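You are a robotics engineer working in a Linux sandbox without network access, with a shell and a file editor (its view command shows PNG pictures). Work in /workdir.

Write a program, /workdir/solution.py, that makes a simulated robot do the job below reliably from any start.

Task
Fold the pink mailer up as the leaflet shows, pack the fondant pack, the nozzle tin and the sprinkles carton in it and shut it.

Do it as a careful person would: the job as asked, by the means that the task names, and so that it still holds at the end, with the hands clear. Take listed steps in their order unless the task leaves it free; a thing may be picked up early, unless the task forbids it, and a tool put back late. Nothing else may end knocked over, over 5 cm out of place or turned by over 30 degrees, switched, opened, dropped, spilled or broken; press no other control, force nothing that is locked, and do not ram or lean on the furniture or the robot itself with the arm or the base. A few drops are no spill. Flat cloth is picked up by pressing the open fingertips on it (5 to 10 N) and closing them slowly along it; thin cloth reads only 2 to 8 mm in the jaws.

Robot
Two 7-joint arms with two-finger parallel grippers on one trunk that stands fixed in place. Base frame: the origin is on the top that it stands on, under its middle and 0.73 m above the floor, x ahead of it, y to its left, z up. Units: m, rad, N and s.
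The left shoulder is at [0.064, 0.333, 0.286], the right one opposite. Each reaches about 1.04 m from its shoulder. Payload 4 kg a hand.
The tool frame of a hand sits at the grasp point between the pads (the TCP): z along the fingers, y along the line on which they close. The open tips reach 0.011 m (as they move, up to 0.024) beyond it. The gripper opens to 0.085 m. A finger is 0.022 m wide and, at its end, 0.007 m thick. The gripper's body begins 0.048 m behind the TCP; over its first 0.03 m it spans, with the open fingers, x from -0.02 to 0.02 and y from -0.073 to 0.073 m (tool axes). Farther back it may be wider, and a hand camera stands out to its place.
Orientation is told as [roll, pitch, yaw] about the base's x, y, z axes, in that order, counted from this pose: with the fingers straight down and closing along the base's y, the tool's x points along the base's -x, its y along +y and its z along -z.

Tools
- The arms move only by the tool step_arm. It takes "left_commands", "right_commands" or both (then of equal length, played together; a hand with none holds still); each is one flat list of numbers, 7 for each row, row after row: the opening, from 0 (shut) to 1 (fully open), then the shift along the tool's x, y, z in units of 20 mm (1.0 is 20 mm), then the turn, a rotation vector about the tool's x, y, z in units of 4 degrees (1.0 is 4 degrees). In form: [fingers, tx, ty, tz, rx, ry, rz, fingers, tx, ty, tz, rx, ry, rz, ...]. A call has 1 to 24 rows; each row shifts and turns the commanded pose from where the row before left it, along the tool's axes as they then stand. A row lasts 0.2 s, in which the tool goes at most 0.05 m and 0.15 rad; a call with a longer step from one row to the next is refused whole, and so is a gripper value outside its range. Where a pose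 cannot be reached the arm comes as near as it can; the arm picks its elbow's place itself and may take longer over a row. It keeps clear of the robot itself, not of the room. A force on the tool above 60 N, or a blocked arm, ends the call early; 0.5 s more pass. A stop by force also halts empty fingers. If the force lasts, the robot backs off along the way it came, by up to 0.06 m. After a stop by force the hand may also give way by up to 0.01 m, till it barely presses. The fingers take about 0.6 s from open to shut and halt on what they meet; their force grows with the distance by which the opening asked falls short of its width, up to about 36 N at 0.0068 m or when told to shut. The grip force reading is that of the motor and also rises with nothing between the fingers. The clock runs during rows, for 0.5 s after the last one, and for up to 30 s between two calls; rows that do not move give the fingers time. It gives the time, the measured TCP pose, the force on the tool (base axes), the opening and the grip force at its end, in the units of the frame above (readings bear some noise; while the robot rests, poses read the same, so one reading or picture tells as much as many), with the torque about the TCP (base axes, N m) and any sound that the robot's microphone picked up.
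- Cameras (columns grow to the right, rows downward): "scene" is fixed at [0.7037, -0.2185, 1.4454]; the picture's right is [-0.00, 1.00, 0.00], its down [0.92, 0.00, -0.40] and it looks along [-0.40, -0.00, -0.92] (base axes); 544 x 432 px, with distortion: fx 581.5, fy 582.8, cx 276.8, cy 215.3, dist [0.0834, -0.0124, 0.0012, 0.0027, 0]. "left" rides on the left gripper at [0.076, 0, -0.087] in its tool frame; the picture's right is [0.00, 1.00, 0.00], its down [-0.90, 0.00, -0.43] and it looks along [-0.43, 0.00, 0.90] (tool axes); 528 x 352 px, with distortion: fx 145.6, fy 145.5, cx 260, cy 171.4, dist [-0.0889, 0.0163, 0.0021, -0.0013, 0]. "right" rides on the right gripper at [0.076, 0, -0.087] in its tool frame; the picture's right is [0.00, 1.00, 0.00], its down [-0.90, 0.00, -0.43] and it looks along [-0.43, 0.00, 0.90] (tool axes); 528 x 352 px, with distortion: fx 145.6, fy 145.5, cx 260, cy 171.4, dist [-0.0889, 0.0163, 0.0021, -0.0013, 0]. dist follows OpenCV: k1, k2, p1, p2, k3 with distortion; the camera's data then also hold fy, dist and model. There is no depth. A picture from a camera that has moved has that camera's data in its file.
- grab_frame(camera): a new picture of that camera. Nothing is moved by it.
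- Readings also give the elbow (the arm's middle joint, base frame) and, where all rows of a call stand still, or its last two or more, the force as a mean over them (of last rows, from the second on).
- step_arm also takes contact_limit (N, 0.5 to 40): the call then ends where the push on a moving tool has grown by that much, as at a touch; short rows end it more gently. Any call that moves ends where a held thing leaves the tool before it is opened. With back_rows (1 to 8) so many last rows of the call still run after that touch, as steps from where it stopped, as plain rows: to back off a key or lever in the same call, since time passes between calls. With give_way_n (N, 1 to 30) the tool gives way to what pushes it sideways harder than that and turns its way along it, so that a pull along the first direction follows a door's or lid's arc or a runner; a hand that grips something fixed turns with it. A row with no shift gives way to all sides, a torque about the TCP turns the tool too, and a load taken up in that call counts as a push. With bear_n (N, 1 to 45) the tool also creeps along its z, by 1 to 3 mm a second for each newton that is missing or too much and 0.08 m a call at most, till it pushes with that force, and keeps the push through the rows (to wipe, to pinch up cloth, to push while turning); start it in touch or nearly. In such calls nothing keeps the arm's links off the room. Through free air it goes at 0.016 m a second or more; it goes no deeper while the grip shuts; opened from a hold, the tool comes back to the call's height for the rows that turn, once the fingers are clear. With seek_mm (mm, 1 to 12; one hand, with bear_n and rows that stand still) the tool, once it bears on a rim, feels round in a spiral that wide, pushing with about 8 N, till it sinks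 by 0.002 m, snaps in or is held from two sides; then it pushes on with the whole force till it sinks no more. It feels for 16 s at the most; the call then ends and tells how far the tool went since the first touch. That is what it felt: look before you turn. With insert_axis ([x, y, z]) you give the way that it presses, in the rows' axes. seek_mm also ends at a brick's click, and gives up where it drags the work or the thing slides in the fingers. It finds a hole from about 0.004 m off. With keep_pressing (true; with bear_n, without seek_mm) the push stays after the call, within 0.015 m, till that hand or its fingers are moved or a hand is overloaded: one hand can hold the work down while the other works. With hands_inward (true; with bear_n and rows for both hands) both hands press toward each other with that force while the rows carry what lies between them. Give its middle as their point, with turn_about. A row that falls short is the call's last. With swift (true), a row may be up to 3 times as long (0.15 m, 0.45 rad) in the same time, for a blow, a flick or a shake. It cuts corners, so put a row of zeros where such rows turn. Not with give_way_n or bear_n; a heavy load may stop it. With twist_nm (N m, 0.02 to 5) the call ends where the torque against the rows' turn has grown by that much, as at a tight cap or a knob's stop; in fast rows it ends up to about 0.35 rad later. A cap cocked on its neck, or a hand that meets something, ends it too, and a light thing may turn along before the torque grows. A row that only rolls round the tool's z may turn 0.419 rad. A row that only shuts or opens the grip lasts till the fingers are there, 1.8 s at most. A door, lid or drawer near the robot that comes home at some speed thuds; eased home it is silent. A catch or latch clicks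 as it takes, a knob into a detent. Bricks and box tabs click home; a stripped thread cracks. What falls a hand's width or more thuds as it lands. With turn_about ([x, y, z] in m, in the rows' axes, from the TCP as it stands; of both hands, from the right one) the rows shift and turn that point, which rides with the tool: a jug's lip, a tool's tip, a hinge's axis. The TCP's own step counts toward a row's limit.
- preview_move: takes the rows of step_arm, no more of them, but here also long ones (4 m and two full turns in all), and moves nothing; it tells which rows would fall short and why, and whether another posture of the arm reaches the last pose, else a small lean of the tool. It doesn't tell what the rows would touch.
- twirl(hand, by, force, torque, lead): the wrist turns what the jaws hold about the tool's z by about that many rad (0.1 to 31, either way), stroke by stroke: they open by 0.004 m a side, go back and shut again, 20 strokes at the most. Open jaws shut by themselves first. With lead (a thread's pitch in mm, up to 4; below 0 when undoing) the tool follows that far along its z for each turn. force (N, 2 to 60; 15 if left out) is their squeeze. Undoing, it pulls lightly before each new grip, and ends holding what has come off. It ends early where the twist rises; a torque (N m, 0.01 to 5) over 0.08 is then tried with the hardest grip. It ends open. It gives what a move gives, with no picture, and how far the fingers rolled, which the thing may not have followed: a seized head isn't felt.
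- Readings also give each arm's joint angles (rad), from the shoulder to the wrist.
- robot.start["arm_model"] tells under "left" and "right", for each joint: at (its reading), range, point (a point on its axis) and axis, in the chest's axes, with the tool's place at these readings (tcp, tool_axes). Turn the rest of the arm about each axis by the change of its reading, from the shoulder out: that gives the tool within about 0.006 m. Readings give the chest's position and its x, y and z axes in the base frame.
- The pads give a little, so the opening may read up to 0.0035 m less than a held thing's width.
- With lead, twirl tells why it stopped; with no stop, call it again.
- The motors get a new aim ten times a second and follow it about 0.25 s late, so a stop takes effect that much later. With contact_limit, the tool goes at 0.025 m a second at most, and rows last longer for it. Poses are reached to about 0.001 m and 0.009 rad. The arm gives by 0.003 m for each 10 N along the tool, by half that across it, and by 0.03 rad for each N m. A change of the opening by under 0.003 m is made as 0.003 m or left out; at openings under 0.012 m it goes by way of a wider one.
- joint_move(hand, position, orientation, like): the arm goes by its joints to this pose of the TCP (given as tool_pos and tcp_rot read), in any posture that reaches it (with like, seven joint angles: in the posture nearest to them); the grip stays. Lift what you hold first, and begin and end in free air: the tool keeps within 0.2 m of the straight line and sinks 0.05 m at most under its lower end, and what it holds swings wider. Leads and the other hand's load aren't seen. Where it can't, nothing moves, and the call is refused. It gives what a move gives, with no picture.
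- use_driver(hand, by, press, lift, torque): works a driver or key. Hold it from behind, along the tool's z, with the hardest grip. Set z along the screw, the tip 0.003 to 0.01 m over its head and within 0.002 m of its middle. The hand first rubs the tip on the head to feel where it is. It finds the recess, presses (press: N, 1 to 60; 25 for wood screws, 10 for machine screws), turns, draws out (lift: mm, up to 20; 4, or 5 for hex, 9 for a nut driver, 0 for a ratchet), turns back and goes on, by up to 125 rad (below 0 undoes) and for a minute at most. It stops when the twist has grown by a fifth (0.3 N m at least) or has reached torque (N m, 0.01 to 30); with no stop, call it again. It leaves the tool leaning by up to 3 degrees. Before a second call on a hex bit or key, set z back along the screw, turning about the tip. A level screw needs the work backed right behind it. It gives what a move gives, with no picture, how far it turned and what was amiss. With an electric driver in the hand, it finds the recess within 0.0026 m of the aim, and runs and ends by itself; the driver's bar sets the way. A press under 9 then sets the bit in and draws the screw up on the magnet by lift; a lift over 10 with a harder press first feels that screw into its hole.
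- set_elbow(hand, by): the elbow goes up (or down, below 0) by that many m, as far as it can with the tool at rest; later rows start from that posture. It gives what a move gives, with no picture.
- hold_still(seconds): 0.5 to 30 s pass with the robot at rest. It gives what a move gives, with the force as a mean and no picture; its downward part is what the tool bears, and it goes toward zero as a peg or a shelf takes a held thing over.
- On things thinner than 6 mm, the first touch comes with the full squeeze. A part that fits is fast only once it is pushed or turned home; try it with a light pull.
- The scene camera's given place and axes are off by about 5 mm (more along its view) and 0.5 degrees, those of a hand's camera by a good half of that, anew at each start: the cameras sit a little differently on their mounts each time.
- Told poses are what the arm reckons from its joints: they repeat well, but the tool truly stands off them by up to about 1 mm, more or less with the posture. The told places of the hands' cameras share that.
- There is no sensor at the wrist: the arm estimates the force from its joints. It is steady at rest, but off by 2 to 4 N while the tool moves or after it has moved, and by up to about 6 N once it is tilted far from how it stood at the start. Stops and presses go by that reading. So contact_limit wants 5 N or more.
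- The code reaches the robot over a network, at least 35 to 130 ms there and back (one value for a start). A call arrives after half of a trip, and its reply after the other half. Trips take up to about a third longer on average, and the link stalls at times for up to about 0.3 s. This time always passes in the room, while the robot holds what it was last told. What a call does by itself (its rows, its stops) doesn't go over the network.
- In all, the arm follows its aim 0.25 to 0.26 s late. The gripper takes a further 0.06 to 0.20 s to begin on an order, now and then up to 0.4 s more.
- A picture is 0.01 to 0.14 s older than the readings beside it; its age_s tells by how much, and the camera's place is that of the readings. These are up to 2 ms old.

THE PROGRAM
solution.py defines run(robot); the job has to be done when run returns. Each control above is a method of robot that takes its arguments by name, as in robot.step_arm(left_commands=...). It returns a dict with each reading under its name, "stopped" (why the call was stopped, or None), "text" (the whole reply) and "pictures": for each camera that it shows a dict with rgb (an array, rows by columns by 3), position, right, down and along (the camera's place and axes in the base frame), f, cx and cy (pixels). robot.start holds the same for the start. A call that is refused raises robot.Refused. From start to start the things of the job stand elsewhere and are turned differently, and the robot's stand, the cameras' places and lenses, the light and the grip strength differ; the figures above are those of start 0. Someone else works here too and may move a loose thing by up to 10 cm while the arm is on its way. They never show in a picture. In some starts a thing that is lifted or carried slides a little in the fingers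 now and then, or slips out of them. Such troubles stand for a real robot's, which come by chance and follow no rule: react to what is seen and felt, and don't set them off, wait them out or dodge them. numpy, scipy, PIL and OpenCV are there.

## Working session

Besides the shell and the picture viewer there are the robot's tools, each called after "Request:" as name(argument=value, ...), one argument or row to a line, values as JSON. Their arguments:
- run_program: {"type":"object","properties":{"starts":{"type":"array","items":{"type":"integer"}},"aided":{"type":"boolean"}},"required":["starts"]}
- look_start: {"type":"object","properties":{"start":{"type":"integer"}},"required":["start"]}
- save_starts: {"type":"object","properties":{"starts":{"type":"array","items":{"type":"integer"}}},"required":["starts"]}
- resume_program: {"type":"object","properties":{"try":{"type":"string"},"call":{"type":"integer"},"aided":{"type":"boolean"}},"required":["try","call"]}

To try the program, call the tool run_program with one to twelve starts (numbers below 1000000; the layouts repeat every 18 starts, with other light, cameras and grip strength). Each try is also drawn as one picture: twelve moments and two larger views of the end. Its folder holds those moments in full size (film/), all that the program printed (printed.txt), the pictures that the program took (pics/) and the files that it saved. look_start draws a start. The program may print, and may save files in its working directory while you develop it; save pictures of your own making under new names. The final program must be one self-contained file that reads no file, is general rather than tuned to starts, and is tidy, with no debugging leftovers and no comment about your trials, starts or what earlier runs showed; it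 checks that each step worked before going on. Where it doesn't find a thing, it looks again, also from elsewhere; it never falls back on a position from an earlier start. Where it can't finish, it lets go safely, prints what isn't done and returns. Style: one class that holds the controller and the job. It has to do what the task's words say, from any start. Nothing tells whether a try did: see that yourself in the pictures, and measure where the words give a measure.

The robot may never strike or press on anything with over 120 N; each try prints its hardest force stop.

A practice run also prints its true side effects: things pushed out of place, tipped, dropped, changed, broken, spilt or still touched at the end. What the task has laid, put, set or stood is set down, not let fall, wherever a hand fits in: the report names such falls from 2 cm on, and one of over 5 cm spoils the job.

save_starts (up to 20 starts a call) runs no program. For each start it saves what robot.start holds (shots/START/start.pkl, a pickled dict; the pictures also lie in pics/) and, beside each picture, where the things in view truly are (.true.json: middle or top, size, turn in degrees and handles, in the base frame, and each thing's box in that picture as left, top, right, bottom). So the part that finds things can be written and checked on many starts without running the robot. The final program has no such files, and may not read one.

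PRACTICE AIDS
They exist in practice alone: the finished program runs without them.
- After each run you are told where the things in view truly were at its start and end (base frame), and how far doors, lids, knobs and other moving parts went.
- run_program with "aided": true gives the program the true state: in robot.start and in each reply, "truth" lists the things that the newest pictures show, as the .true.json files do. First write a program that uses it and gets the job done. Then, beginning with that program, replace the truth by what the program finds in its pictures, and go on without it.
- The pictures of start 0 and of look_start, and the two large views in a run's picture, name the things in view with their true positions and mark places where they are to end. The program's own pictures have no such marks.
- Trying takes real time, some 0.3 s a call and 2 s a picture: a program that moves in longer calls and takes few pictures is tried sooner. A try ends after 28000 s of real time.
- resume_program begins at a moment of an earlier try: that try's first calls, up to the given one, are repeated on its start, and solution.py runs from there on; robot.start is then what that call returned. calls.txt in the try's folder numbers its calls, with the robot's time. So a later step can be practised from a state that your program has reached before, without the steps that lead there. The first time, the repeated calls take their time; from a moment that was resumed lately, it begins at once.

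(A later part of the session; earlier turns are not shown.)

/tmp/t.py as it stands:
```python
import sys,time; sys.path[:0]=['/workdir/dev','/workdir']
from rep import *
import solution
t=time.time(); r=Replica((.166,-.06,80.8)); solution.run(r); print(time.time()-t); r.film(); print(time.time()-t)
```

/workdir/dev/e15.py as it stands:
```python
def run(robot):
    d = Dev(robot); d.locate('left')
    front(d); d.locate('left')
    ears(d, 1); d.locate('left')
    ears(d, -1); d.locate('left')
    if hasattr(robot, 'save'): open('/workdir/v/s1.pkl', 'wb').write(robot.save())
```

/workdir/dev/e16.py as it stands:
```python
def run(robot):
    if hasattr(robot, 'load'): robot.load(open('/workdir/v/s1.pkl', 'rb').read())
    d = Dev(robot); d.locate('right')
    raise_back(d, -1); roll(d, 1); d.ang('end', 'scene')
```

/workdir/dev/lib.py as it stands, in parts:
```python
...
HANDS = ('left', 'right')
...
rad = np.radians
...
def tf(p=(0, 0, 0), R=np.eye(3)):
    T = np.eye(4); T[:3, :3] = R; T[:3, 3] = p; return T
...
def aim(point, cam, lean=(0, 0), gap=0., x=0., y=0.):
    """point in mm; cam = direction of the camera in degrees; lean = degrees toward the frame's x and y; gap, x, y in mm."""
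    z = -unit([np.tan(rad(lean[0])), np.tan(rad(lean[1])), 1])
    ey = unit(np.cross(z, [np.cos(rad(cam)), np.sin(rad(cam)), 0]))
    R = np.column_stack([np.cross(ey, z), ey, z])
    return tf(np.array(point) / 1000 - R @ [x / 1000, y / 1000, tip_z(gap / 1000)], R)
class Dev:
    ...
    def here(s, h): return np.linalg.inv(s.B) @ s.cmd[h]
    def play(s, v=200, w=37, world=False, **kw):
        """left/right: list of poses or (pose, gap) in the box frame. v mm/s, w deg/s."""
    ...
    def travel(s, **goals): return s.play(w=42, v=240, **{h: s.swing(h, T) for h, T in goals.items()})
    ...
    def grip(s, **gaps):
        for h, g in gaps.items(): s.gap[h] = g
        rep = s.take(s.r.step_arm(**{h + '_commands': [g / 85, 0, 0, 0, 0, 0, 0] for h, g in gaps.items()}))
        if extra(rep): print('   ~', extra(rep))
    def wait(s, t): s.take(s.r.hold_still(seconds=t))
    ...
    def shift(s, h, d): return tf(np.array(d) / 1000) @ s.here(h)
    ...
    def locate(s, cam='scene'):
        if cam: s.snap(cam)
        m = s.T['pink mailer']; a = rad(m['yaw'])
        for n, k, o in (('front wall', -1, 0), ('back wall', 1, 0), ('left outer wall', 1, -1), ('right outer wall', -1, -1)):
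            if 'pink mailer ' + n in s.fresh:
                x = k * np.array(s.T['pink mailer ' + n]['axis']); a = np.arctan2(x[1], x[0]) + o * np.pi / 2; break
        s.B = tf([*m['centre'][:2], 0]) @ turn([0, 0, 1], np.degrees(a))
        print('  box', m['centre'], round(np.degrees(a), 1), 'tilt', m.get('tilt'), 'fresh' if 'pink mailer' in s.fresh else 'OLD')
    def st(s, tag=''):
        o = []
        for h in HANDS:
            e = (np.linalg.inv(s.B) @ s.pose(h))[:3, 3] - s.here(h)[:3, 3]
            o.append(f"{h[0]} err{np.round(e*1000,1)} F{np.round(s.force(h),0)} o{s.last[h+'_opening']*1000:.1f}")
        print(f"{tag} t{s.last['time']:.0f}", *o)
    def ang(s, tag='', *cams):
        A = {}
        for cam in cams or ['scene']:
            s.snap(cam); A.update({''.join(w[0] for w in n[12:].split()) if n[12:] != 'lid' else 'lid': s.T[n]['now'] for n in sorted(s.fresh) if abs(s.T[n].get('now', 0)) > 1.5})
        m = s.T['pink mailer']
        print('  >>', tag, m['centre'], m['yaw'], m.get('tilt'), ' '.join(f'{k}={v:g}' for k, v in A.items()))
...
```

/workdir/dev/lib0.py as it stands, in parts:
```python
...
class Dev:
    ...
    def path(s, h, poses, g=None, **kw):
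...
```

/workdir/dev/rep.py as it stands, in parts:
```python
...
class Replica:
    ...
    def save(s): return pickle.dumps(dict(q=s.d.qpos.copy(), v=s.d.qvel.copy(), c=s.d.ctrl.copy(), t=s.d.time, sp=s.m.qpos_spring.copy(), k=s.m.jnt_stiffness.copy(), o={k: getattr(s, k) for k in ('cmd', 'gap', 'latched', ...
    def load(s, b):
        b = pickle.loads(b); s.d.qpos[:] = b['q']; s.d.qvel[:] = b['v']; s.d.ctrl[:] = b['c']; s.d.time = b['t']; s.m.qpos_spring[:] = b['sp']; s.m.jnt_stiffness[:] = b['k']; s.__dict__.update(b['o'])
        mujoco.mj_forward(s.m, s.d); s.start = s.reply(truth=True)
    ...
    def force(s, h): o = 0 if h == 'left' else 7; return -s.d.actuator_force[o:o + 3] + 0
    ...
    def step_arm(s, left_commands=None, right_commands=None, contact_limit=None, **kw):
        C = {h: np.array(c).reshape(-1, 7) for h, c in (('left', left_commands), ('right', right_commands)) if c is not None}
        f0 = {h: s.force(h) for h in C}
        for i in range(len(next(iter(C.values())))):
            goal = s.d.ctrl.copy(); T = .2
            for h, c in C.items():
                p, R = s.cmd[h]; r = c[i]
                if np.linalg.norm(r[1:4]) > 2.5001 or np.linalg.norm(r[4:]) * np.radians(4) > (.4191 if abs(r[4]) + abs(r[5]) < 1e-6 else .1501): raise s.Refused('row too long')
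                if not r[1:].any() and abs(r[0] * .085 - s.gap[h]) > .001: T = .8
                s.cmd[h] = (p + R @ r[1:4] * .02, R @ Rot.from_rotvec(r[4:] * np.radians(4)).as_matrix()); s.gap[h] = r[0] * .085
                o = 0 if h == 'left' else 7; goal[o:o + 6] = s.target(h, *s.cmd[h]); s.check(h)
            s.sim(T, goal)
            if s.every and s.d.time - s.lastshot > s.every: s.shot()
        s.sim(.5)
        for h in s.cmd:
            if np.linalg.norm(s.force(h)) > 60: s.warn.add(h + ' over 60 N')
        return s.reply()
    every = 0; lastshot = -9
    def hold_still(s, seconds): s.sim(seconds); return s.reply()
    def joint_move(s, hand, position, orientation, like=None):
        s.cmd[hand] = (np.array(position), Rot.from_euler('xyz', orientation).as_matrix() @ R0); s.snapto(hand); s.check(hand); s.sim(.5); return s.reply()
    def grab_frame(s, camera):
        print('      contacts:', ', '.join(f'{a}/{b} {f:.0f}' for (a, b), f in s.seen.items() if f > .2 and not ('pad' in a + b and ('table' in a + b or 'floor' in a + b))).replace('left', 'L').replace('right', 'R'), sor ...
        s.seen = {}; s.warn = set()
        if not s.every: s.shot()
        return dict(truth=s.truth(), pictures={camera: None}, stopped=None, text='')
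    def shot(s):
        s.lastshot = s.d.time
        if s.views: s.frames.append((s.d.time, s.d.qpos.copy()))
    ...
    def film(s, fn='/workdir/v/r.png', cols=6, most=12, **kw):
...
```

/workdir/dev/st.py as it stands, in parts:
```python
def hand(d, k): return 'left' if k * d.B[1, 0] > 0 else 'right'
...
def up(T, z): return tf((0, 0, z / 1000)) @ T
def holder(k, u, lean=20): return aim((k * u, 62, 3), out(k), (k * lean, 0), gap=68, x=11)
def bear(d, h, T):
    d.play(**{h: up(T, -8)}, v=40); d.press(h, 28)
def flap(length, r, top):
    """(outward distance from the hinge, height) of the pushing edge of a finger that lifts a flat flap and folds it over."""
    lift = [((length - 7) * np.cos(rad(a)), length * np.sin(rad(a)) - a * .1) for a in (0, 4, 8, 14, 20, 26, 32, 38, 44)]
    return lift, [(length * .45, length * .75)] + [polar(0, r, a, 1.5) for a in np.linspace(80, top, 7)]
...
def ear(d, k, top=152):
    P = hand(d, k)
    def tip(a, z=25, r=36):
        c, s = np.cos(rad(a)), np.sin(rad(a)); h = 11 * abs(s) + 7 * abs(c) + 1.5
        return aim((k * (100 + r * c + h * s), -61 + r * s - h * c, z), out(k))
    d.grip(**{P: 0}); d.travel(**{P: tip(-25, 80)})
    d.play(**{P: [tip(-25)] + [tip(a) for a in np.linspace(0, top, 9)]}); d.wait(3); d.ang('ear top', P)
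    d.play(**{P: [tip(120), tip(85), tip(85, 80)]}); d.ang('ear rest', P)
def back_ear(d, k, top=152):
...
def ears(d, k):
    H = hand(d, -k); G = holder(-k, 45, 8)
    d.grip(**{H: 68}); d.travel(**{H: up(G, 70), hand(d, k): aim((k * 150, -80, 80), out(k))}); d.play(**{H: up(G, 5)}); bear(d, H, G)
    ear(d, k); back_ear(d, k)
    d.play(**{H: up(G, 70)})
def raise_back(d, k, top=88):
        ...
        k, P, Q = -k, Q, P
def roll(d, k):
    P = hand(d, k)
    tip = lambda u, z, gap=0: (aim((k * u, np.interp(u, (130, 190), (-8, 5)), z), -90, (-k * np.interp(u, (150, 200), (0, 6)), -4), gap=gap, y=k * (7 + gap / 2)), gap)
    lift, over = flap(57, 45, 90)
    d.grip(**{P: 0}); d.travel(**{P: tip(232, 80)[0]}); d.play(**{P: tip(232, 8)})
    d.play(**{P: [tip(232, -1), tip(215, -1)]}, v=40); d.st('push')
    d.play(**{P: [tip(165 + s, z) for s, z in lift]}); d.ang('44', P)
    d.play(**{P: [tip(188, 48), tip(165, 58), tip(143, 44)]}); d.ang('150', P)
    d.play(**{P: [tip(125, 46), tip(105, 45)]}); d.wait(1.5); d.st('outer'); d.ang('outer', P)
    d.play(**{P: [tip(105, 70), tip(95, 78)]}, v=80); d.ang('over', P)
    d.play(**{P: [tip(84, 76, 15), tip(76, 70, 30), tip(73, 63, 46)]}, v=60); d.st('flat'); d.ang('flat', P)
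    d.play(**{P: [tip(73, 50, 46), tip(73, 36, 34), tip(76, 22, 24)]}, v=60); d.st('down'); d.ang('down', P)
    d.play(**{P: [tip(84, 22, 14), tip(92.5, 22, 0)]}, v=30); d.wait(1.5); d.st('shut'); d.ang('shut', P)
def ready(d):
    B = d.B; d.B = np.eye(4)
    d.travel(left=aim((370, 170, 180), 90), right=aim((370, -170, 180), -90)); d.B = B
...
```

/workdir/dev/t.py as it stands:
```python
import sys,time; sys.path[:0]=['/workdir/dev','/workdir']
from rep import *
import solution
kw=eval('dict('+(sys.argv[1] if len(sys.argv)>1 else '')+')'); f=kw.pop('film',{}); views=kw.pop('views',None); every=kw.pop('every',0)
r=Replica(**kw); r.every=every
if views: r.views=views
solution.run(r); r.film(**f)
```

View /workdir/v/r.png

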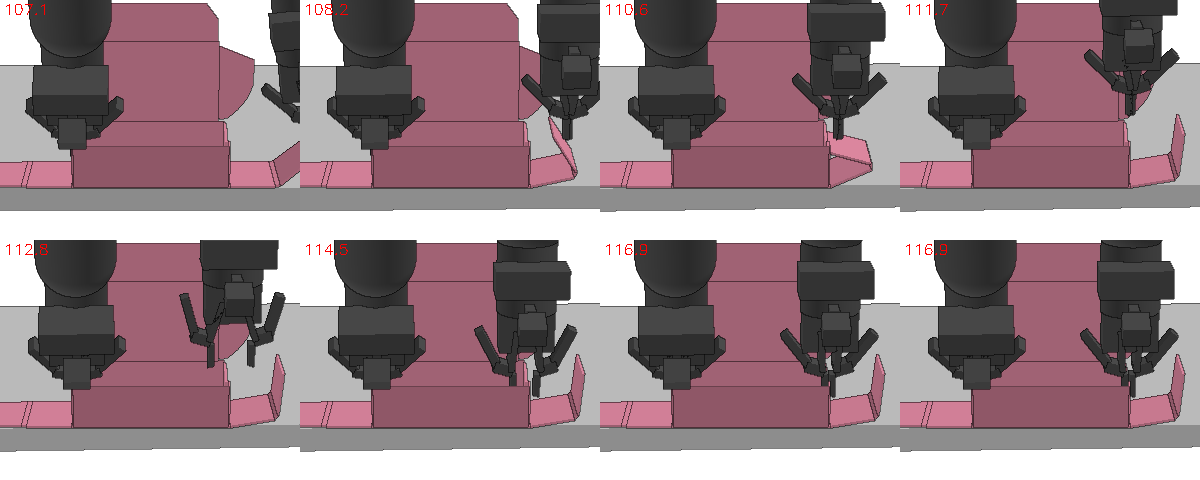

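```bash
cd /workdir; cat > dev/e18.py <<'E'
def run(robot):
    robot.load(open('/workdir/v/s1.pkl', 'rb').read())
    d = Dev(robot); d.locate('right')
    raise_back(d, -1); open('/workdir/v/s1b.pkl', 'wb').write(robot.save())
E
cat dev/lib.py dev/st.py dev/e18.py > solution.py; python3 dev/t.py "views=None" >/dev/null
cat > dev/x1.py <<'E'
import sys; sys.path[:0]=['/workdir/dev','/workdir']
from rep import *; from lib import *
import io, contextlib
from multiprocessing import Pool
ARC = [(215,-1,-6),(215,3,-6),(214.5,10,-6),(213,22,-5),(208,40,-3),(196,58,0),(178,74,0)]
PATHS = {
 'low': ARC + [(170,50,0),(165,14,0),(157,20,0),(146,33,0),(128,45,0),(105,45,0),'w',(105,68,0),(96,74,0),(84,72,0,10),(78,64,0,40),(77,50,0,42),(77,36,0,32),(78,22,0,22),(85,22,0,13),(92.5,22,0,0),'w'],
 'lean': ARC + [(172,50,8),(162,22,15),(146,33,15),(128,45,12),(105,45,5),'w',(105,68,0),(96,74,0),(84,72,0,10),(78,64,0,40),(77,50,0,42),(77,36,0,32),(78,22,0,22),(85,22,0,13),(92.5,22,0,0),'w'],
 'root': ARC + [(165,60,0),(161,38,0),(146,52,0),(128,65,0),(110,72,0),(96,73,0),(84,69,0,10),(79,63,0,40),'w',(77,50,0,42),(77,36,0,32),(78,22,0,22),(85,22,0,13),(92.5,22,0,0),'w'],
}
def trial(a):
    name, mu, eu = a[:3]
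    r = Replica(muf=mu, err=(0, eu, 0)); r.views = [(-90,10,.35)] if len(a) > 3 else None; r.load(open('/workdir/v/s1b.pkl','rb').read()); o = []
    with contextlib.redirect_stdout(io.StringIO()):
        d = Dev(r); d.cmd = {h: tf(*r.cmd[h]) for h in HANDS}; d.gap['right'] = 0; d.locate(); k = 1
        tip = lambda u, z, lean=0, gap=0: (aim((k * u, np.interp(u, (130, 190), (-8, 5)), z), -90, (k * lean, -4), gap=gap, y=k * (7 + gap / 2)), gap)
        d.grip(left=0); d.play(left=[d.shift('left', (0, -30, 30)), tip(232, 100, -6), tip(232, 8, -6)]); d.play(left=tip(232, -1, -6), v=40); fm = 0
        for p in PATHS[name]:
            if p == 'w': d.wait(1.5); continue
            r.quick = True; d.play(left=tip(*p), v=100); fm = max(fm, np.linalg.norm(d.force('left')))
            q = lambda n: np.degrees(r.d.joint('right ' + n).qpos[0]); o.append(f"{q('outer wall'):.0f}/{q('wall top') + q('inner wall'):.0f}"); r.shot()
    if len(a) > 3: r.film(cols=6, most=18)
    return f"{name} mu{mu} e{eu} {'OK ' if r.latched else 'BAD'} F{fm:.0f} " + ' '.join(o[3:])
if __name__ == '__main__':
    if len(sys.argv) > 1: print(trial(eval(sys.argv[1])))
    else:
        for x in Pool(2).map(trial, [(n, m, e) for n in PATHS for m, e in ((.4, 0), (.7, 0), (1., 0), (.7, 3), (.7, -3))]): print(x)
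E
sed -i 's/        s.sim(.5)\n        for h/XX/; s/^        s.sim(.5)$/        s.sim(.1 if s.quick else .5)/; s/every = 0; lastshot = -9/every = 0; lastshot = -9; quick = False/' dev/rep.py; time python3 dev/x1.py
```

```text
low mu0.4 e0 BAD F25 0/20 3/32 9/45 18/53 22/57 -0/90 0/102 11/114 24/127 23/141 27/119 8/74 8/74 8/74 8/74 8/74 8/74 8/74 8/74
low mu0.7 e0 BAD F25 0/20 3/32 8/46 15/58 10/72 -0/90 0/94 8/114 28/128 25/139 34/115 32/112 13/75 12/74 11/74 11/74 11/74 11/74 11/74
low mu1.0 e0 BAD F131 0/20 3/32 8/46 15/58 -0/83 -0/70 0/45 0/60 -0/127 12/142 0/71 2/74 2/75 2/75 2/75 2/75 2/75 2/75 2/75
low mu0.7 e3 BAD F24 1/18 6/25 10/39 16/53 9/71 -0/87 0/92 8/108 26/123 26/138 35/113 36/110 32/113 13/114 4/125 0/145 2/164 7/168 7/168
low mu0.7 e-3 BAD F27 0/21 1/38 6/51 14/62 11/74 -0/91 -0/106 11/121 29/129 25/140 33/117 12/74 11/75 11/75 11/75 11/75 11/75 11/75 11/75
lean mu0.4 e0 BAD F11 0/20 3/32 9/45 18/53 22/51 3/84 10/111 25/126 23/141 28/119 5/71 8/73 9/73 9/73 9/73 9/73 9/73 9/73
lean mu0.7 e0 BAD F11 0/20 3/32 8/46 15/58 0/16 -0/16 0/16 0/16 -0/16 -0/16 -0/16 -0/16 -0/16 -0/16 -0/16 -0/16 -0/16 0/16
lean mu1.0 e0 BAD F123 0/20 3/32 8/46 15/58 1/80 0/89 8/114 28/128 36/132 41/108 48/102 51/109 53/116 60/118 61/117 63/115 63/116 62/116
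lean mu0.7 e3 BAD F9 1/18 6/25 10/39 16/53 1/14 0/14 0/14 0/14 0/14 0/14 0/14 0/14 0/14 0/14 0/14 0/14 0/14 0/14
lean mu0.7 e-3 BAD F13 0/21 1/38 6/51 14/62 -0/18 -0/18 -0/18 -0/18 -0/18 -0/18 -0/18 -0/18 -0/18 -0/18 -0/18 -0/18 -0/18 -0/18
root mu0.4 e0 BAD F94 0/20 3/32 9/45 18/53 24/58 15/76 28/81 46/80 61/77 73/77 78/92 64/113 70/117 79/117 89/117 89/117 89/117
root mu0.7 e0 BAD F11 0/20 3/32 8/46 15/58 0/13 -0/14 -0/14 -0/14 -0/14 -0/14 -0/14 -0/14 -0/14 -0/14 -0/14 -0/14 -0/14
root mu1.0 e0 OK  F25 0/20 3/32 8/46 15/58 1/86 -0/94 11/101 29/100 44/98 55/98 65/104 70/110 75/121 86/145 88/167 89/177 89/181
root mu0.7 e3 BAD F9 1/18 6/25 10/39 16/53 0/10 0/12 0/12 0/12 0/12 0/12 0/12 0/12 0/12 0/12 0/12 0/12 0/12
root mu0.7 e-3 BAD F13 0/21 1/38 6/51 14/62 0/16 -0/16 0/16 -0/16 -0/16 0/16 -0/16 -0/16 -0/16 -0/16 -0/16 -0/16 -0/16
real	0m20.226s
user	0m39.483s
sys	0m0.063s
```

```bash
cd /workdir; python3 - <<'E'
s=open('dev/st.py').read()
a=s.index('def roll'); b=s.index('def ready')
s=s[:a]+'''def inner(d, k):
    P = hand(d, k)
    tip = lambda u, z: aim((k * u, 5, z), -90, (-k * np.interp(u, (165, 200), (0, 6)), 0), y=k * 7)
    lift, over = flap(57, 45, 90)
    d.travel(**{P: tip(232, 80)}); d.play(**{P: tip(232, 8)})
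    d.play(**{P: [tip(232, -1), tip(215, -1)]}, v=40); d.st('push')
    d.play(**{P: [tip(165 + s, z) for s, z in lift]}); d.ang('44', P)
    d.play(**{P: [tip(*p) for p in ((189, 46), (170, 46), (150, 40), (134, 28), (128, 14), (128, 6))]}, v=120); d.wait(3); d.st('inner'); d.ang('inner top', P)
    d.play(**{P: [tip(134, 30), tip(165, 80)]}); d.ang('inner rest', P)
def roll(d, k):
    P = hand(d, k)
    back = lambda u, z: aim((k * u, 8, z), -90, (k * 6, -9), y=k * 7)
    pad = lambda u, z, gap, lean: (aim((k * u, 8, z), -90, (k * lean, -9), gap=gap, y=-k * gap / 2), gap)
    d.grip(**{P: 0}); d.travel(**{P: back(182, 90)}); d.play(**{P: back(182, 10)})
    d.play(**{P: [back(178, 2), back(162, 2)]}, v=50); d.st('push')
    d.play(**{P: [back(103 + 59 * np.cos(rad(a)), 2 + 62 * np.sin(rad(a)) - a * .1) for a in (5, 12, 20, 30, 40, 50)]}, v=120); d.ang('50', P)
    d.play(**{P: [back(128, 48), back(105, 48)]}, v=120); d.wait(2.5); d.st('outer'); d.ang('outer', P)
    d.play(**{P: [back(150, 48), back(160, 95)]}); d.grip(**{P: 85}); d.ang('outer rest', P)
    d.play(**{P: [pad(156, 90, 85, 15), pad(156, 34, 85, 15)]}); d.play(**{P: [pad(130, 42, 85, 15), pad(104.5, 50, 85, 15)]}, v=100); d.ang('caught', P)
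    d.play(**{P: [pad(104.5, 50, 65, 15), pad(104.5, 50, 45, 15), pad(104.5, 38, 42, 8), pad(104.5, 26, 34, 0), pad(104.5, 20, 24, 0)]}, v=60); d.st('down'); d.ang('down', P)
    d.play(**{P: [pad(104.5, 20, 16, 0), (pad(104.5, 20, 10, 0)[0], 0)]}, v=30); d.wait(1.5); d.st('shut'); d.ang('shut', P)
'''+s[b:]
s=s.replace("ear(d, k); back_ear(d, k)","ear(d, k); back_ear(d, k); inner(d, k)")
open('dev/st.py','w').write(s)
E
cat dev/lib.py dev/st.py dev/e15.py > solution.py; python3 dev/t.py "pose=(.305,0,90),views=None" | tail -9 | cut -c1-200
cat dev/lib.py dev/st.py dev/e16.py > solution.py; python3 dev/t.py "views=[(-90,10,.35)],film=dict(cols=4,most=8)" | cut -c1-220 | tail -n +9
```

```text
      contacts: back wall/L pad-1 7, L inner wall/R pad1 12 
  >> 44 [0.3044, 0.0, 0.0015] 90.0 0.0 fw=80.7 lbe=88.6 lfe=85.7 liw=32.9 lwt=9 rbe=88.6 rfe=85.8 riw=49.4 rwt=54
inner t99 l err[ 0.5 -0.1  8.4] F[ 1. -0. 28.] o68.0 r err[-0.6  0.   2.1] F[-1.  0.  7.] o0.0
      contacts: back wall/L pad-1 7, L inner wall/R pad1 12, L inner wall/R pad-1 4 
  >> inner top [0.3044, 0.0, 0.0015] 90.0 0.0 fw=80.7 lbe=88.6 lfe=85.7 liw=87.4 lwt=96.7 rbe=88.6 rfe=85.8 riw=49.4 rwt=54
      contacts: back wall/L pad-1 7, L inner wall/R pad-1 2, L inner wall/R pad1 2 
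  >> inner rest [0.3045, 0.0, 0.0015] 90.0 0.0 fw=80.7 lbe=88.6 lfe=85.7 liw=49.4 lwt=54.1 rbe=88.6 rfe=85.8 riw=49.4 rwt=54
      contacts: back wall/L pad-1 1 
  box [0.3044, -0.0, 0.0015] 90.0 tilt 0.0 fresh
stroke t124 l err[-0.   0.   0.1] F[-0.  0. -0.] o34.0 r err[-0.1  0.   1.6] F[-0.  0.  5.] o2.8
      contacts: L pad1/R back ear 18, L pad-1/R back ear 19, L back ear/R pad1 11, L back ear/R pad-1 11 ['left wrist x 0.43', 'left wrist x 0.45', 'left wrist x 0.46', 'right wrist x 0.40', 'right wrist x 0.41', 'right 
  >> stroke [0.3054, -0.0, 0.0015] 90.1 0.0 bw=87.5 fw=80.7 lbe=89.9 lfe=85.7 liw=49.4 lwt=54.1 rbe=88.6 rfe=85.8 riw=49.4 rwt=54
push t129 l err[ 1.6 -0.   0.7] F[ 3. -0.  2.] o0.0 r err[-0.1  0.1  1.6] F[-0.  0.  5.] o2.8
      contacts: L back ear/R pad1 17, L back ear/R pad-1 14, L coupler1/R inner wall 0, L pad-1/R wall top 2 ['left wrist x 0.41', 'left wrist x 0.43', 'left wrist x 0.45', 'left wrist x 0.46']
  >> 50 [0.3053, -0.0009, 0.0015] 90.0 0.0 bw=87.6 fw=80.7 lbe=90.1 lfe=85.7 liw=49.4 lwt=54.1 rbe=88.6 rfe=85.8 riw=49.6 row=46.1 rwt=54
outer t134 l err[ 1.  -0.1  0.3] F[ 2. -0.  1.] o0.0 r err[-0.4  0.3  1.6] F[-1.  1.  5.] o2.8
      contacts: L back ear/R pad1 11, L back ear/R pad-1 20, L pad-1/R wall top 3, L pad-1/R outer wall 6 
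  >> outer [0.3058, -0.0008, 0.0015] 89.6 0.0 bw=87.7 fw=80.5 lbe=90.5 lfe=85.7 liw=49.4 lwt=54.1 rbe=89.5 rfe=88.9 riw=49.7 row=85.3 rwt=54.4
      contacts: L back ear/R pad1 17, L back ear/R pad-1 15, L pad-1/R outer wall 2 
  >> outer rest [0.306, -0.0005, 0.0015] 89.6 0.0 bw=87.7 fw=80.7 lbe=90.5 lfe=85.7 liw=49.4 lwt=54.1 rbe=88.6 rfe=85.8 riw=49.6 row=46 rwt=54.3
      contacts: L back ear/R pad1 26, L back ear/R pad-1 15, L pad-1/R outer wall 2 
  >> caught [0.3063, -0.0013, 0.0019] 89.4 0.2 bw=87.7 fw=80.7 lbe=90.7 lfe=85.8 liw=49.4 lwt=54.1 rbe=89.7 rfe=89.3 riw=49.7 row=87.2 rwt=54.4
down t141 l err[0.  0.  0.6] F[0. 0. 2.] o24.6 r err[-0.5  0.4  1.5] F[-1.  1.  5.] o2.8
      contacts: L back ear/R pad1 19, L back ear/R pad-1 20, L pad-1/R outer wall 11, L pad1/R inner wall 3 
  >> down [0.3068, -0.0016, 0.0015] 89.0 0.0 bw=87.7 fw=80.8 lbe=91.1 lfe=85.7 liw=49.4 lwt=54.1 rbe=89.8 rfe=89.6 riw=77.9 row=88.3 rwt=84.8
   ~ ['click']
shut t144 l err[-0.3  0.6  0.2] F[-1.  1.  0.] o9.6 r err[-0.1 -0.3  1.6] F[-0. -1.  5.] o2.8
      contacts: L back ear/R pad1 11, L back ear/R pad-1 15, L pad-1/R outer wall 31, L pad1/R inner wall 32 
  >> shut [0.3069, -0.0008, 0.0015] 89.4 0.0 bw=87.6 fw=81.4 lbe=90.7 lfe=85.7 liw=49.4 lwt=54.1 rbe=90 rfe=89.9 riw=90.5 row=89.7 rwt=90.4
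      contacts:  
  >> end [0.3069, -0.0008, 0.0015] 89.4 0.0 bw=87.6 fw=81.4 lbe=90.7 lfe=85.7 liw=49.4 lwt=54.1 rbe=90 rfe=89.9 riw=90.5 row=89.7 rwt=90.4
```

View /workdir/v/r.png

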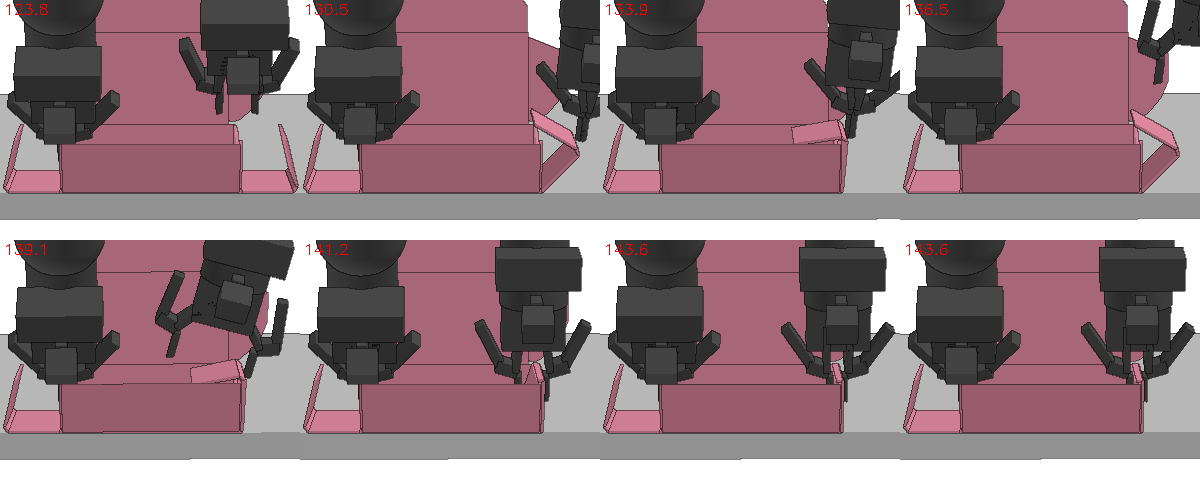

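```bash
cd /workdir; cat > dev/e19.py <<'E'
def run(robot):
    d = Dev(robot); d.locate('right')
    for k in (-1, 1):
        H = hand(d, -k); G = holder(-k, 45, 8)
        d.grip(**{H: 68, hand(d, k): 0}); d.travel(**{H: up(G, 70), hand(d, k): aim((k * 150, 0, 90), -90)}); d.play(**{H: up(G, 5)}); bear(d, H, G)
        inner(d, k); d.play(**{H: up(G, 80)})
    d.locate('right')
    raise_back(d, -1); roll(d, 1)
    d.grip(right=34); d.play(right=d.here('right') @ tf((0, 0, -.07))); d.ang('one side', 'right', 'left')
    roll(d, -1)
    d.grip(left=34, right=34); d.play(left=d.shift('left', (0, -20, 90)), right=d.shift('right', (0, -20, 90))); d.wait(3); d.ang('free', 'left', 'right', 'scene')
E
cat dev/lib.py dev/st.py dev/e19.py > solution.py
```

```text
(no output)
```

Request:
resume_program(
  try="020_start8",
  call=102,
  aided=true,
)

```text
start 8: the program ran to its end; ended at 285 s after 107 calls; force stops 1, the hardest at 68 N; side effects: kit box right roll is still touched; kit box right inner is still touched; picture: runs/021_start8/film.png
truly, at the start (base frame, m): pink mailer middle [0.166, -0.06, 0.002], turned 81.0 degrees; fondant pack middle [0.187, -0.383, 0.012], turned 0.0 degrees; pink mailer inside top [0.162, -0.059, 0.003], turned 81.0 degrees; nozzle tin middle [0.157, 0.322, 0.011], turned 93.0 degrees; sprinkles carton middle [0.091, 0.226, 0.013], turned 119.0 degrees; pink mailer right front ear middle [0.269, 0.049, 0.002], turned to -0.0 degrees (shut 90.0, open 0.0); pink mailer left front ear middle [0.228, -0.197, 0.002], turned to -0.0 degrees (shut 90.0, open 0.0); pink mailer right inner wall middle [0.198, 0.134, 0.002], turned to 0.0 degrees (shut 90.0, open 0.0); pink mailer right wall top middle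 [0.193, 0.103, 0.002], turned to 0.0 degrees (shut 90.0, open 0.0); pink mailer front wall middle [0.25, -0.074, 0.002], turned to 0.0 degrees (shut 90.0, open 0.0); pink mailer right outer wall middle [0.188, 0.071, 0.002], turned to -0.0 degrees (shut 90.0, open 0.0); pink mailer left outer wall middle [0.144, -0.191, 0.002], turned to -0.0 degrees (shut 90.0, open 0.0); pink mailer left wall top middle [0.139, -0.222, 0.002], turned to 0.0 degrees (shut 90.0, open 0.0); pink mailer left inner wall middle [0.134, -0.254, 0.002], turned to 0.0 degrees (shut 90.0, open 0.0); pink mailer right back ear middle [0.103, 0.077, 0.002], turned to 0.0 degrees (shut 90.0, open 0.0)
truly, at the end (base frame, m): pink mailer middle [0.346, 0.018, 0.051], turned 91.0 degrees; fondant pack middle [0.187, -0.383, 0.012], turned 0.0 degrees; pink mailer inside top [0.342, 0.017, 0.052], turned 91.0 degrees; nozzle tin middle [0.157, 0.322, 0.011], turned 93.0 degrees; sprinkles carton middle [0.091, 0.226, 0.013], turned 119.0 degrees; pink mailer right outer wall middle [0.345, 0.118, 0.121], turned to 54.0 degrees (shut 90.0, open 0.0); pink mailer right inner wall middle [0.345, 0.097, 0.162], turned to 90.8 degrees (shut 90.0, open 0.0); pink mailer right wall top middle [0.345, 0.125, 0.153], turned to 0.0 degrees (shut 90.0, open 0.0); pink mailer right back ear middle [0.269, 0.096, 0.121], turned to 87.2 degrees (shut 90.0, open 0.0); pink mailer right front ear middle [0.385, 0.097, 0.122], turned to 85.9 degrees (shut 90.0, open 0.0); pink mailer left back ear middle [0.271, -0.095, 0.034], turned to 68.3 degrees (shut 90.0, open 0.0); pink mailer left inner wall middle [0.347, -0.141, 0.03], turned to 88.7 degrees (shut 90.0, open 0.0); pink mailer left front ear middle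 [0.386, -0.089, 0.039], turned to 85.3 degrees (shut 90.0, open 0.0); pink mailer left outer wall middle [0.347, -0.106, 0.005], turned to 17.2 degrees (shut 90.0, open 0.0); pink mailer back wall middle [0.261, 0.013, 0.058], turned to 17.0 degrees (shut 90.0, open 0.0); pink mailer right lid wing middle [0.179, 0.106, 0.126], turned to 0.3 degrees (shut 90.0, open 0.0)
truly, parts that move: pink mailer right front ear turns from 90 (shut) to 0 (open) degrees: -0 at the start, -5.1 to 150.1 on the way, 85.9 at the end; pink mailer left front ear turns from 90 (shut) to 0 (open) degrees: -0 at the start, -5.1 to 150.3 on the way, 85.3 at the end; pink mailer right inner wall turns from 90 (shut) to 0 (open) degrees: 0 at the start, 0 to 154.3 on the way, 90.8 at the end; pink mailer right wall top turns from 90 (shut) to 0 (open) degrees: 0 at the start, -5.8 to 23.8 on the way, 0 at the end; pink mailer front wall turns from 90 (shut) to 0 (open) degrees: 0 at the start, 0 to 137.2 on the way, 71.1 at the end; pink mailer right outer wall turns from 90 (shut) to 0 (open) degrees: -0 at the start, -0.1 to 92.3 on the way, 54 at the end; pink mailer left outer wall turns from 90 (shut) to 0 (open) degrees: -0 at the start, -0.1 to 60 on the way, 17.2 at the end; pink mailer left wall top turns from 90 (shut) to 0 (open) degrees: 0 at the start, -0.2 to 23.8 on the way, -0 at the end
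85.4 liw=88.6 lwt=10.2 rbe=95.6 rfe=85.3 riw=98.3 row=45.5 rwt=15
outer t239 l err[-1.3  0.3 13.8] F[ 1.  6. 37.] o0.0 r err[-0.2  0.4  7.7] F[-3.  0. 21.] o2.7
  >> outer [0.326, -0.001, 0.002] 90.0 0 lbe=90.3 lfe=85.4 liw=88.6 lwt=10.2 rbe=127.3 rfe=88.8 riw=92.1 row=88.1 rwt=14.3
  >> outer rest [0.326, -0.001, 0.002] 90.0 0 bw=42.9 lbe=90.3 lfe=85.4 liw=88.6 lwt=10.2 rbe=86.9 riw=89.6 row=47.1 rwt=9.6
  >> caught [0.326, -0.001, 0.002] 90.0 1 bw=42.8 lbe=90.8 lfe=85.4 liw=88.6 lwt=10.2 rbe=104.8 rfe=89.1 riw=77.9 row=88.8 rwt=8.3
down t248 l err[-1.  -0.7  7.1] F[-2.  0. 15.] o59.2 r err[0.1 1.3 7.4] F[-3.  1. 20.] o2.7
  >> down [0.326, -0.001, 0.002] 90.0 0 lbe=90.3 lfe=85.4 liw=88.6 lwt=10.2 rbe=89 rfe=85.6 riw=87.6 row=78.5
shut t251 l err[-2.  -0.8  7.1] F[-4. -0. 15.] o57.5 r err[0.2 1.1 7.3] F[-2.  0. 20.] o2.7
  >> shut [0.326, -0.001, 0.002] 90.0 0 lbe=90.3 lfe=85.4 liw=88.6 lwt=10.2 rbe=84.3 rfe=85.6 riw=89.2 row=73.7
  >> one side [0.326, -0.001, 0.002] 90.0 0 bw=42.1 lbe=86.1 lfe=85.4 liw=88.6 rbe=84.8 rfe=85.6 riw=89.9 row=73.2
push t260 l err[ 0.3 -0.2  5.6] F[-1. -1. 10.] o59.2 r err[-3.8  1.   0.9] F[-8. -0.  4.] o0.0
  >> 50 [0.326, 0.006, 0.002] 90.0 0 bw=41.4 lbe=86 lfe=85.4 liw=94.1 low=42.7 lwt=13.3 rbe=91.6 rfe=85.5 riw=90.1 row=77.2
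outer t266 l err[2.9 0.7 4.6] F[ 3. -0. 10.] o59.2 r err[-4.9  0.4  7.1] F[-13.   0.  21.] o0.0
  >> outer [0.326, 0.023, 0.002] 90.0 0 bw=15.4 lbe=86.1 lfe=96.6 liw=98.3 low=60 lwt=14.1 rbe=90 rfe=90 riw=82.3 row=90.4 rwt=-4.2
  >> outer rest [0.326, 0.022, 0.002] 90.0 0 bw=15.4 fw=71.1 lbe=86.1 liw=89.5 low=30.1 lwt=10.5 rbe=89.8 rfe=89.8 riw=82.5 row=90.3 rwt=-4.3
  >> caught [0.326, 0.023, 0.002] 90.0 0 bw=15.5 lbe=86 lfe=117.3 liw=102.9 low=52 lwt=16 rbe=90.1 rfe=90.4 riw=82.6 row=90.5 rwt=-4.3
   ~ ['stopped in row 7 (right hand): the force on the tool passed its limit at 68 N (the readings are from after the stop); the commanded pose is now the measured one']
down t274 l err[3.8 1.  4.2] F[-1.  0. -2.] o58.8 r err[0. 0. 0.] F[-4.  2.  6.] o25.8
  >> down [0.326, 0.016, 0.002] 90.0 0 bw=15.6 lbe=85.9 lfe=101.4 liw=107.8 low=42.4 lwt=13.3 rbe=87 rfe=87.3 riw=85.2 row=83.3
shut t279 l err[9.2 1.3 3.9] F[ 8. -0. -1.] o59.2 r err[-5.5 -1.2 15.8] F[-17.   4.  45.] o11.9
  >> shut [0.326, 0.031, 0.002] 91.0 0 bw=20.3 lbe=47.3 lfe=85.7 liw=128.4 rbe=92 rfe=98.1 riw=83.3 row=92.3 rwt=-5.6
  >> free [0.346, 0.018, 0.051] 91.0 24 bw=17 lbe=68.3 lfe=85.3 liw=88.7 low=17.2 rbe=87.2 rfe=85.9 riw=90.8 row=54
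```

```bash
cd /workdir; head -28 runs/021_start8/printed.txt | cut -c1-190
```

```text
  box [0.303, -0.001, 0.002] 90.0 tilt 0 fresh
push t165 l err[-1.2 -1.3  9.5] F[ 1.  0. 25.] o71.1 r err[-6.5  0.5  0.9] F[-16.  -5.   4.] o0.0
  >> 44 [0.303, -0.001, 0.002] 90.0 0 fw=71.1 lfe=85.6 liw=30.1 lwt=10.9 rbe=86.9 rfe=85.5
inner t173 l err[-1.2 -1.3  9.5] F[ 1.  0. 25.] o71.1 r err[ 0.5 -0.3  0.8] F[ 1. -1.  4.] o0.0
  >> inner top [0.303, -0.001, 0.002] 90.0 0 fw=71.1 lbe=86.1 lfe=85.6 liw=154.2 lwt=23.8 rbe=86.9 rfe=85.5
  >> inner rest [0.303, -0.001, 0.002] 90.0 0 fw=71.1 lbe=86.1 lfe=85.6 liw=89 lwt=10.4 rbe=86.9 rfe=85.5
   ~ ['stopped in row 3 (left hand): the held thing left the tool; the commanded pose is now the measured one']
push t190 l err[7.2 0.4 0.7] F[12. -3.  4.] o0.0 r err[ 1.1 -0.6  9. ] F[-4.  2. 25.] o71.1
  >> 44 [0.303, -0.001, 0.002] 90.0 0 fw=71.1 lbe=86.1 lfe=85.6 rfe=85.5 riw=31.2 rwt=10.8
inner t198 l err[-1.3 -0.2  1. ] F[-4.  0.  4.] o0.0 r err[ 1.  -0.3  9.1] F[-4.  2. 24.] o70.7
  >> inner top [0.303, -0.001, 0.002] 90.0 0 fw=71.1 lbe=86.1 lfe=85.6 rbe=86.9 rfe=85.5 riw=154.2 rwt=23.8
  >> inner rest [0.303, -0.001, 0.002] 90.0 0 fw=71.1 lbe=86.1 lfe=85.6 rbe=86.9 rfe=85.5 riw=88.7 rwt=10.1
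   ~ ['stopped in row 2 (right hand): the held thing left the tool; the commanded pose is now the measured one']
  box [0.303, -0.001, 0.002] 90.0 tilt 0 fresh
stroke t212 l err[ 0.3  0.  -0.2] F[-2. -1.  1.] o34.0 r err[ 0.2 -0.4  0.7] F[-1.  1.  1.] o3.1
  >> stroke [0.311, 0.0, 0.004] 91.0 2 bw=10 lbe=89.7 lfe=85.5 liw=88.7 lwt=10.3 rbe=86.7 riw=88.6
stroke t220 l err[0.4 0.  1.6] F[-2.  1.  1.] o2.7 r err[-0.3  0.2  0.1] F[-1. -0.  0.] o34.0
  >> stroke [0.325, -0.001, 0.003] 90.0 3 bw=14.8 lbe=86 lfe=85.4 liw=88.7 rbe=89.8 rfe=85.4 riw=88.5 rwt=10.1
stroke t227 l err[ 0.1  0.  -0.1] F[-2. -1. -1.] o34.0 r err[-0.2 -0.   8.1] F[-3. -0. 21.] o2.7
  >> stroke [0.325, -0.001, 0.002] 90.0 0 bw=44.5 lbe=90.2 lfe=85.4 liw=88.6 lwt=10.2 rbe=86.9 rfe=85.3 riw=88.5
push t233 l err[4.5 0.8 0.8] F[ 8. -2.  4.] o0.0 r err[-0.1  0.5  7.9] F[-3.  0. 21.] o2.7
  >> 50 [0.326, -0.001, 0.002] 90.0 0 lbe=90.2 lfe=85.4 liw=88.6 lwt=10.2 rbe=95.6 rfe=85.3 riw=98.3 row=45.5 rwt=15
outer t239 l err[-1.3  0.3 13.8] F[ 1.  6. 37.] o0.0 r err[-0.2  0.4  7.7] F[-3.  0. 21.] o2.7
  >> outer [0.326, -0.001, 0.002] 90.0 0 lbe=90.3 lfe=85.4 liw=88.6 lwt=10.2 rbe=127.3 rfe=88.8 riw=92.1 row=88.1 rwt=14.3
  >> outer rest [0.326, -0.001, 0.002] 90.0 0 bw=42.9 lbe=90.3 lfe=85.4 liw=88.6 lwt=10.2 rbe=86.9 riw=89.6 row=47.1 rwt=9.6
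  >> caught [0.326, -0.001, 0.002] 90.0 1 bw=42.8 lbe=90.8 lfe=85.4 liw=88.6 lwt=10.2 rbe=104.8 rfe=89.1 riw=77.9 row=88.8 rwt=8.3
down t248 l err[-1.  -0.7  7.1] F[-2.  0. 15.] o59.2 r err[0.1 1.3 7.4] F[-3.  1. 20.] o2.7
  >> down [0.326, -0.001, 0.002] 90.0 0 lbe=90.3 lfe=85.4 liw=88.6 lwt=10.2 rbe=89 rfe=85.6 riw=87.6 row=78.5
```

View /workdir/runs/021_start8/film.png

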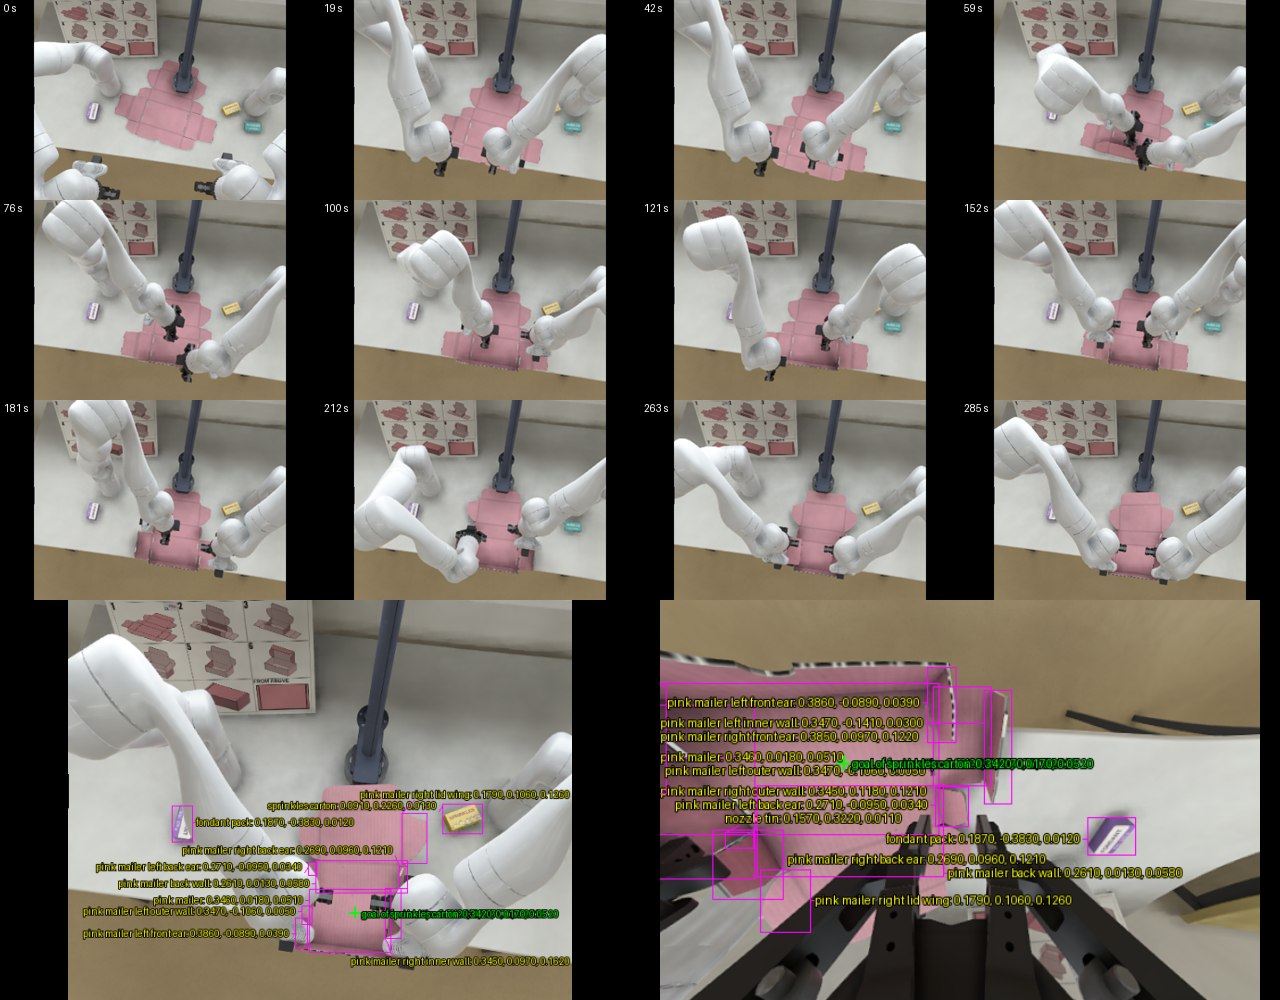

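```bash
cd /workdir; ls runs/021_start8/pics/*.png | tr '\n' ' '; grep -n grab runs/021_start8/calls.txt | cut -d: -f2 | tr '\n' ';' | cut -c1-900; python3 - <<'E'
from PIL import Image
import glob
f=sorted(glob.glob('runs/021_start8/film/*'));print(f[-3:], Image.open(f[-1]).size)
E
```

```text
runs/021_start8/pics/127_right.png runs/021_start8/pics/128_right.png runs/021_start8/pics/140_right.png runs/021_start8/pics/144_right.png runs/021_start8/pics/146_right.png runs/021_start8/pics/161_left.png runs/021_start8/pics/164_left.png runs/021_start8/pics/166_left.png runs/021_start8/pics/171_right.png runs/021_start8/pics/178_left.png runs/021_start8/pics/184_right.png runs/021_start8/pics/191_left.png runs/021_start8/pics/197_left.png runs/021_start8/pics/201_left.png runs/021_start8/pics/204_left.png runs/021_start8/pics/207_left.png runs/021_start8/pics/209_left.png runs/021_start8/pics/213_left.png runs/021_start8/pics/216_right.png runs/021_start8/pics/217_left.png runs/021_start8/pics/223_right.png runs/021_start8/pics/227_right.png runs/021_start8/pics/230_right.png runs/021_start8/pics/233_right.png runs/021_start8/pics/235_right.png runs/021_start8/pics/239_right.png runs/021_start8/pics/243_left.png runs/021_start8/pics/244_right.png runs/021_start8/pics/245_scene.png 1 0.1 s grab_frame;10 19.3 s grab_frame;18 30.6 s grab_frame;26 42.0 s grab_frame;35 56.4 s grab_frame;38 62.5 s grab_frame;41 65.4 s grab_frame;42 65.5 s grab_frame;50 75.1 s grab_frame;61 92.5 s grab_frame;63 94.1 s grab_frame;68 102.3 s grab_frame;71 108.5 s grab_frame;73 110.5 s grab_frame;76 112.5 s grab_frame;87 131.7 s grab_frame;89 133.3 s grab_frame;94 141.4 s grab_frame;97 147.4 s grab_frame;99 149.9 s grab_frame;102 152.2 s grab_frame;103 152.3 s grab_frame;114 167.3 s grab_frame;117 173.1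 s grab_frame;119 174.5 s grab_frame;132 193.0 s grab_frame;135 198.7 s grab_frame;137 200.1 s grab_frame;141 203.4 s grab_frame;147 212.6 s grab_frame;153 219.6 s grab_frame;159 227.2 s grab_frame;165 234.6 s grab_frame;168 238.9 s grab_frame;171 242.0 s grab_frame;174 245.0 s grab_frame;176 247.9 s grab_frame;179 251.2 s grab_frame;182 254.3 s grab_frame;183 254.4 s grab_frame;189 261.8 s g
['runs/021_start8/film/09_212s.png', 'runs/021_start8/film/10_263s.png', 'runs/021_start8/film/11_285s.png'] (640, 400)
```

```bash
cd /workdir; python3 - <<'E'
from PIL import Image
a=Image.open('runs/021_start8/pics/197_left.png'); b=Image.open('runs/021_start8/pics/191_left.png')
c=Image.open('runs/021_start8/film/09_212s.png').crop((220,120,480,330)).resize((520,420),Image.LANCZOS); d=Image.open('runs/021_start8/film/10_263s.png').crop((220,120,480,330)).resize((520,420),Image.LANCZOS)
W=Image.new('RGB',(1056,772)); W.paste(a,(0,0)); W.paste(b,(528,0)); W.paste(c,(0,352)); W.paste(d,(528,352)); W.save('v/m.png')
E
```

```text
(no output)
```

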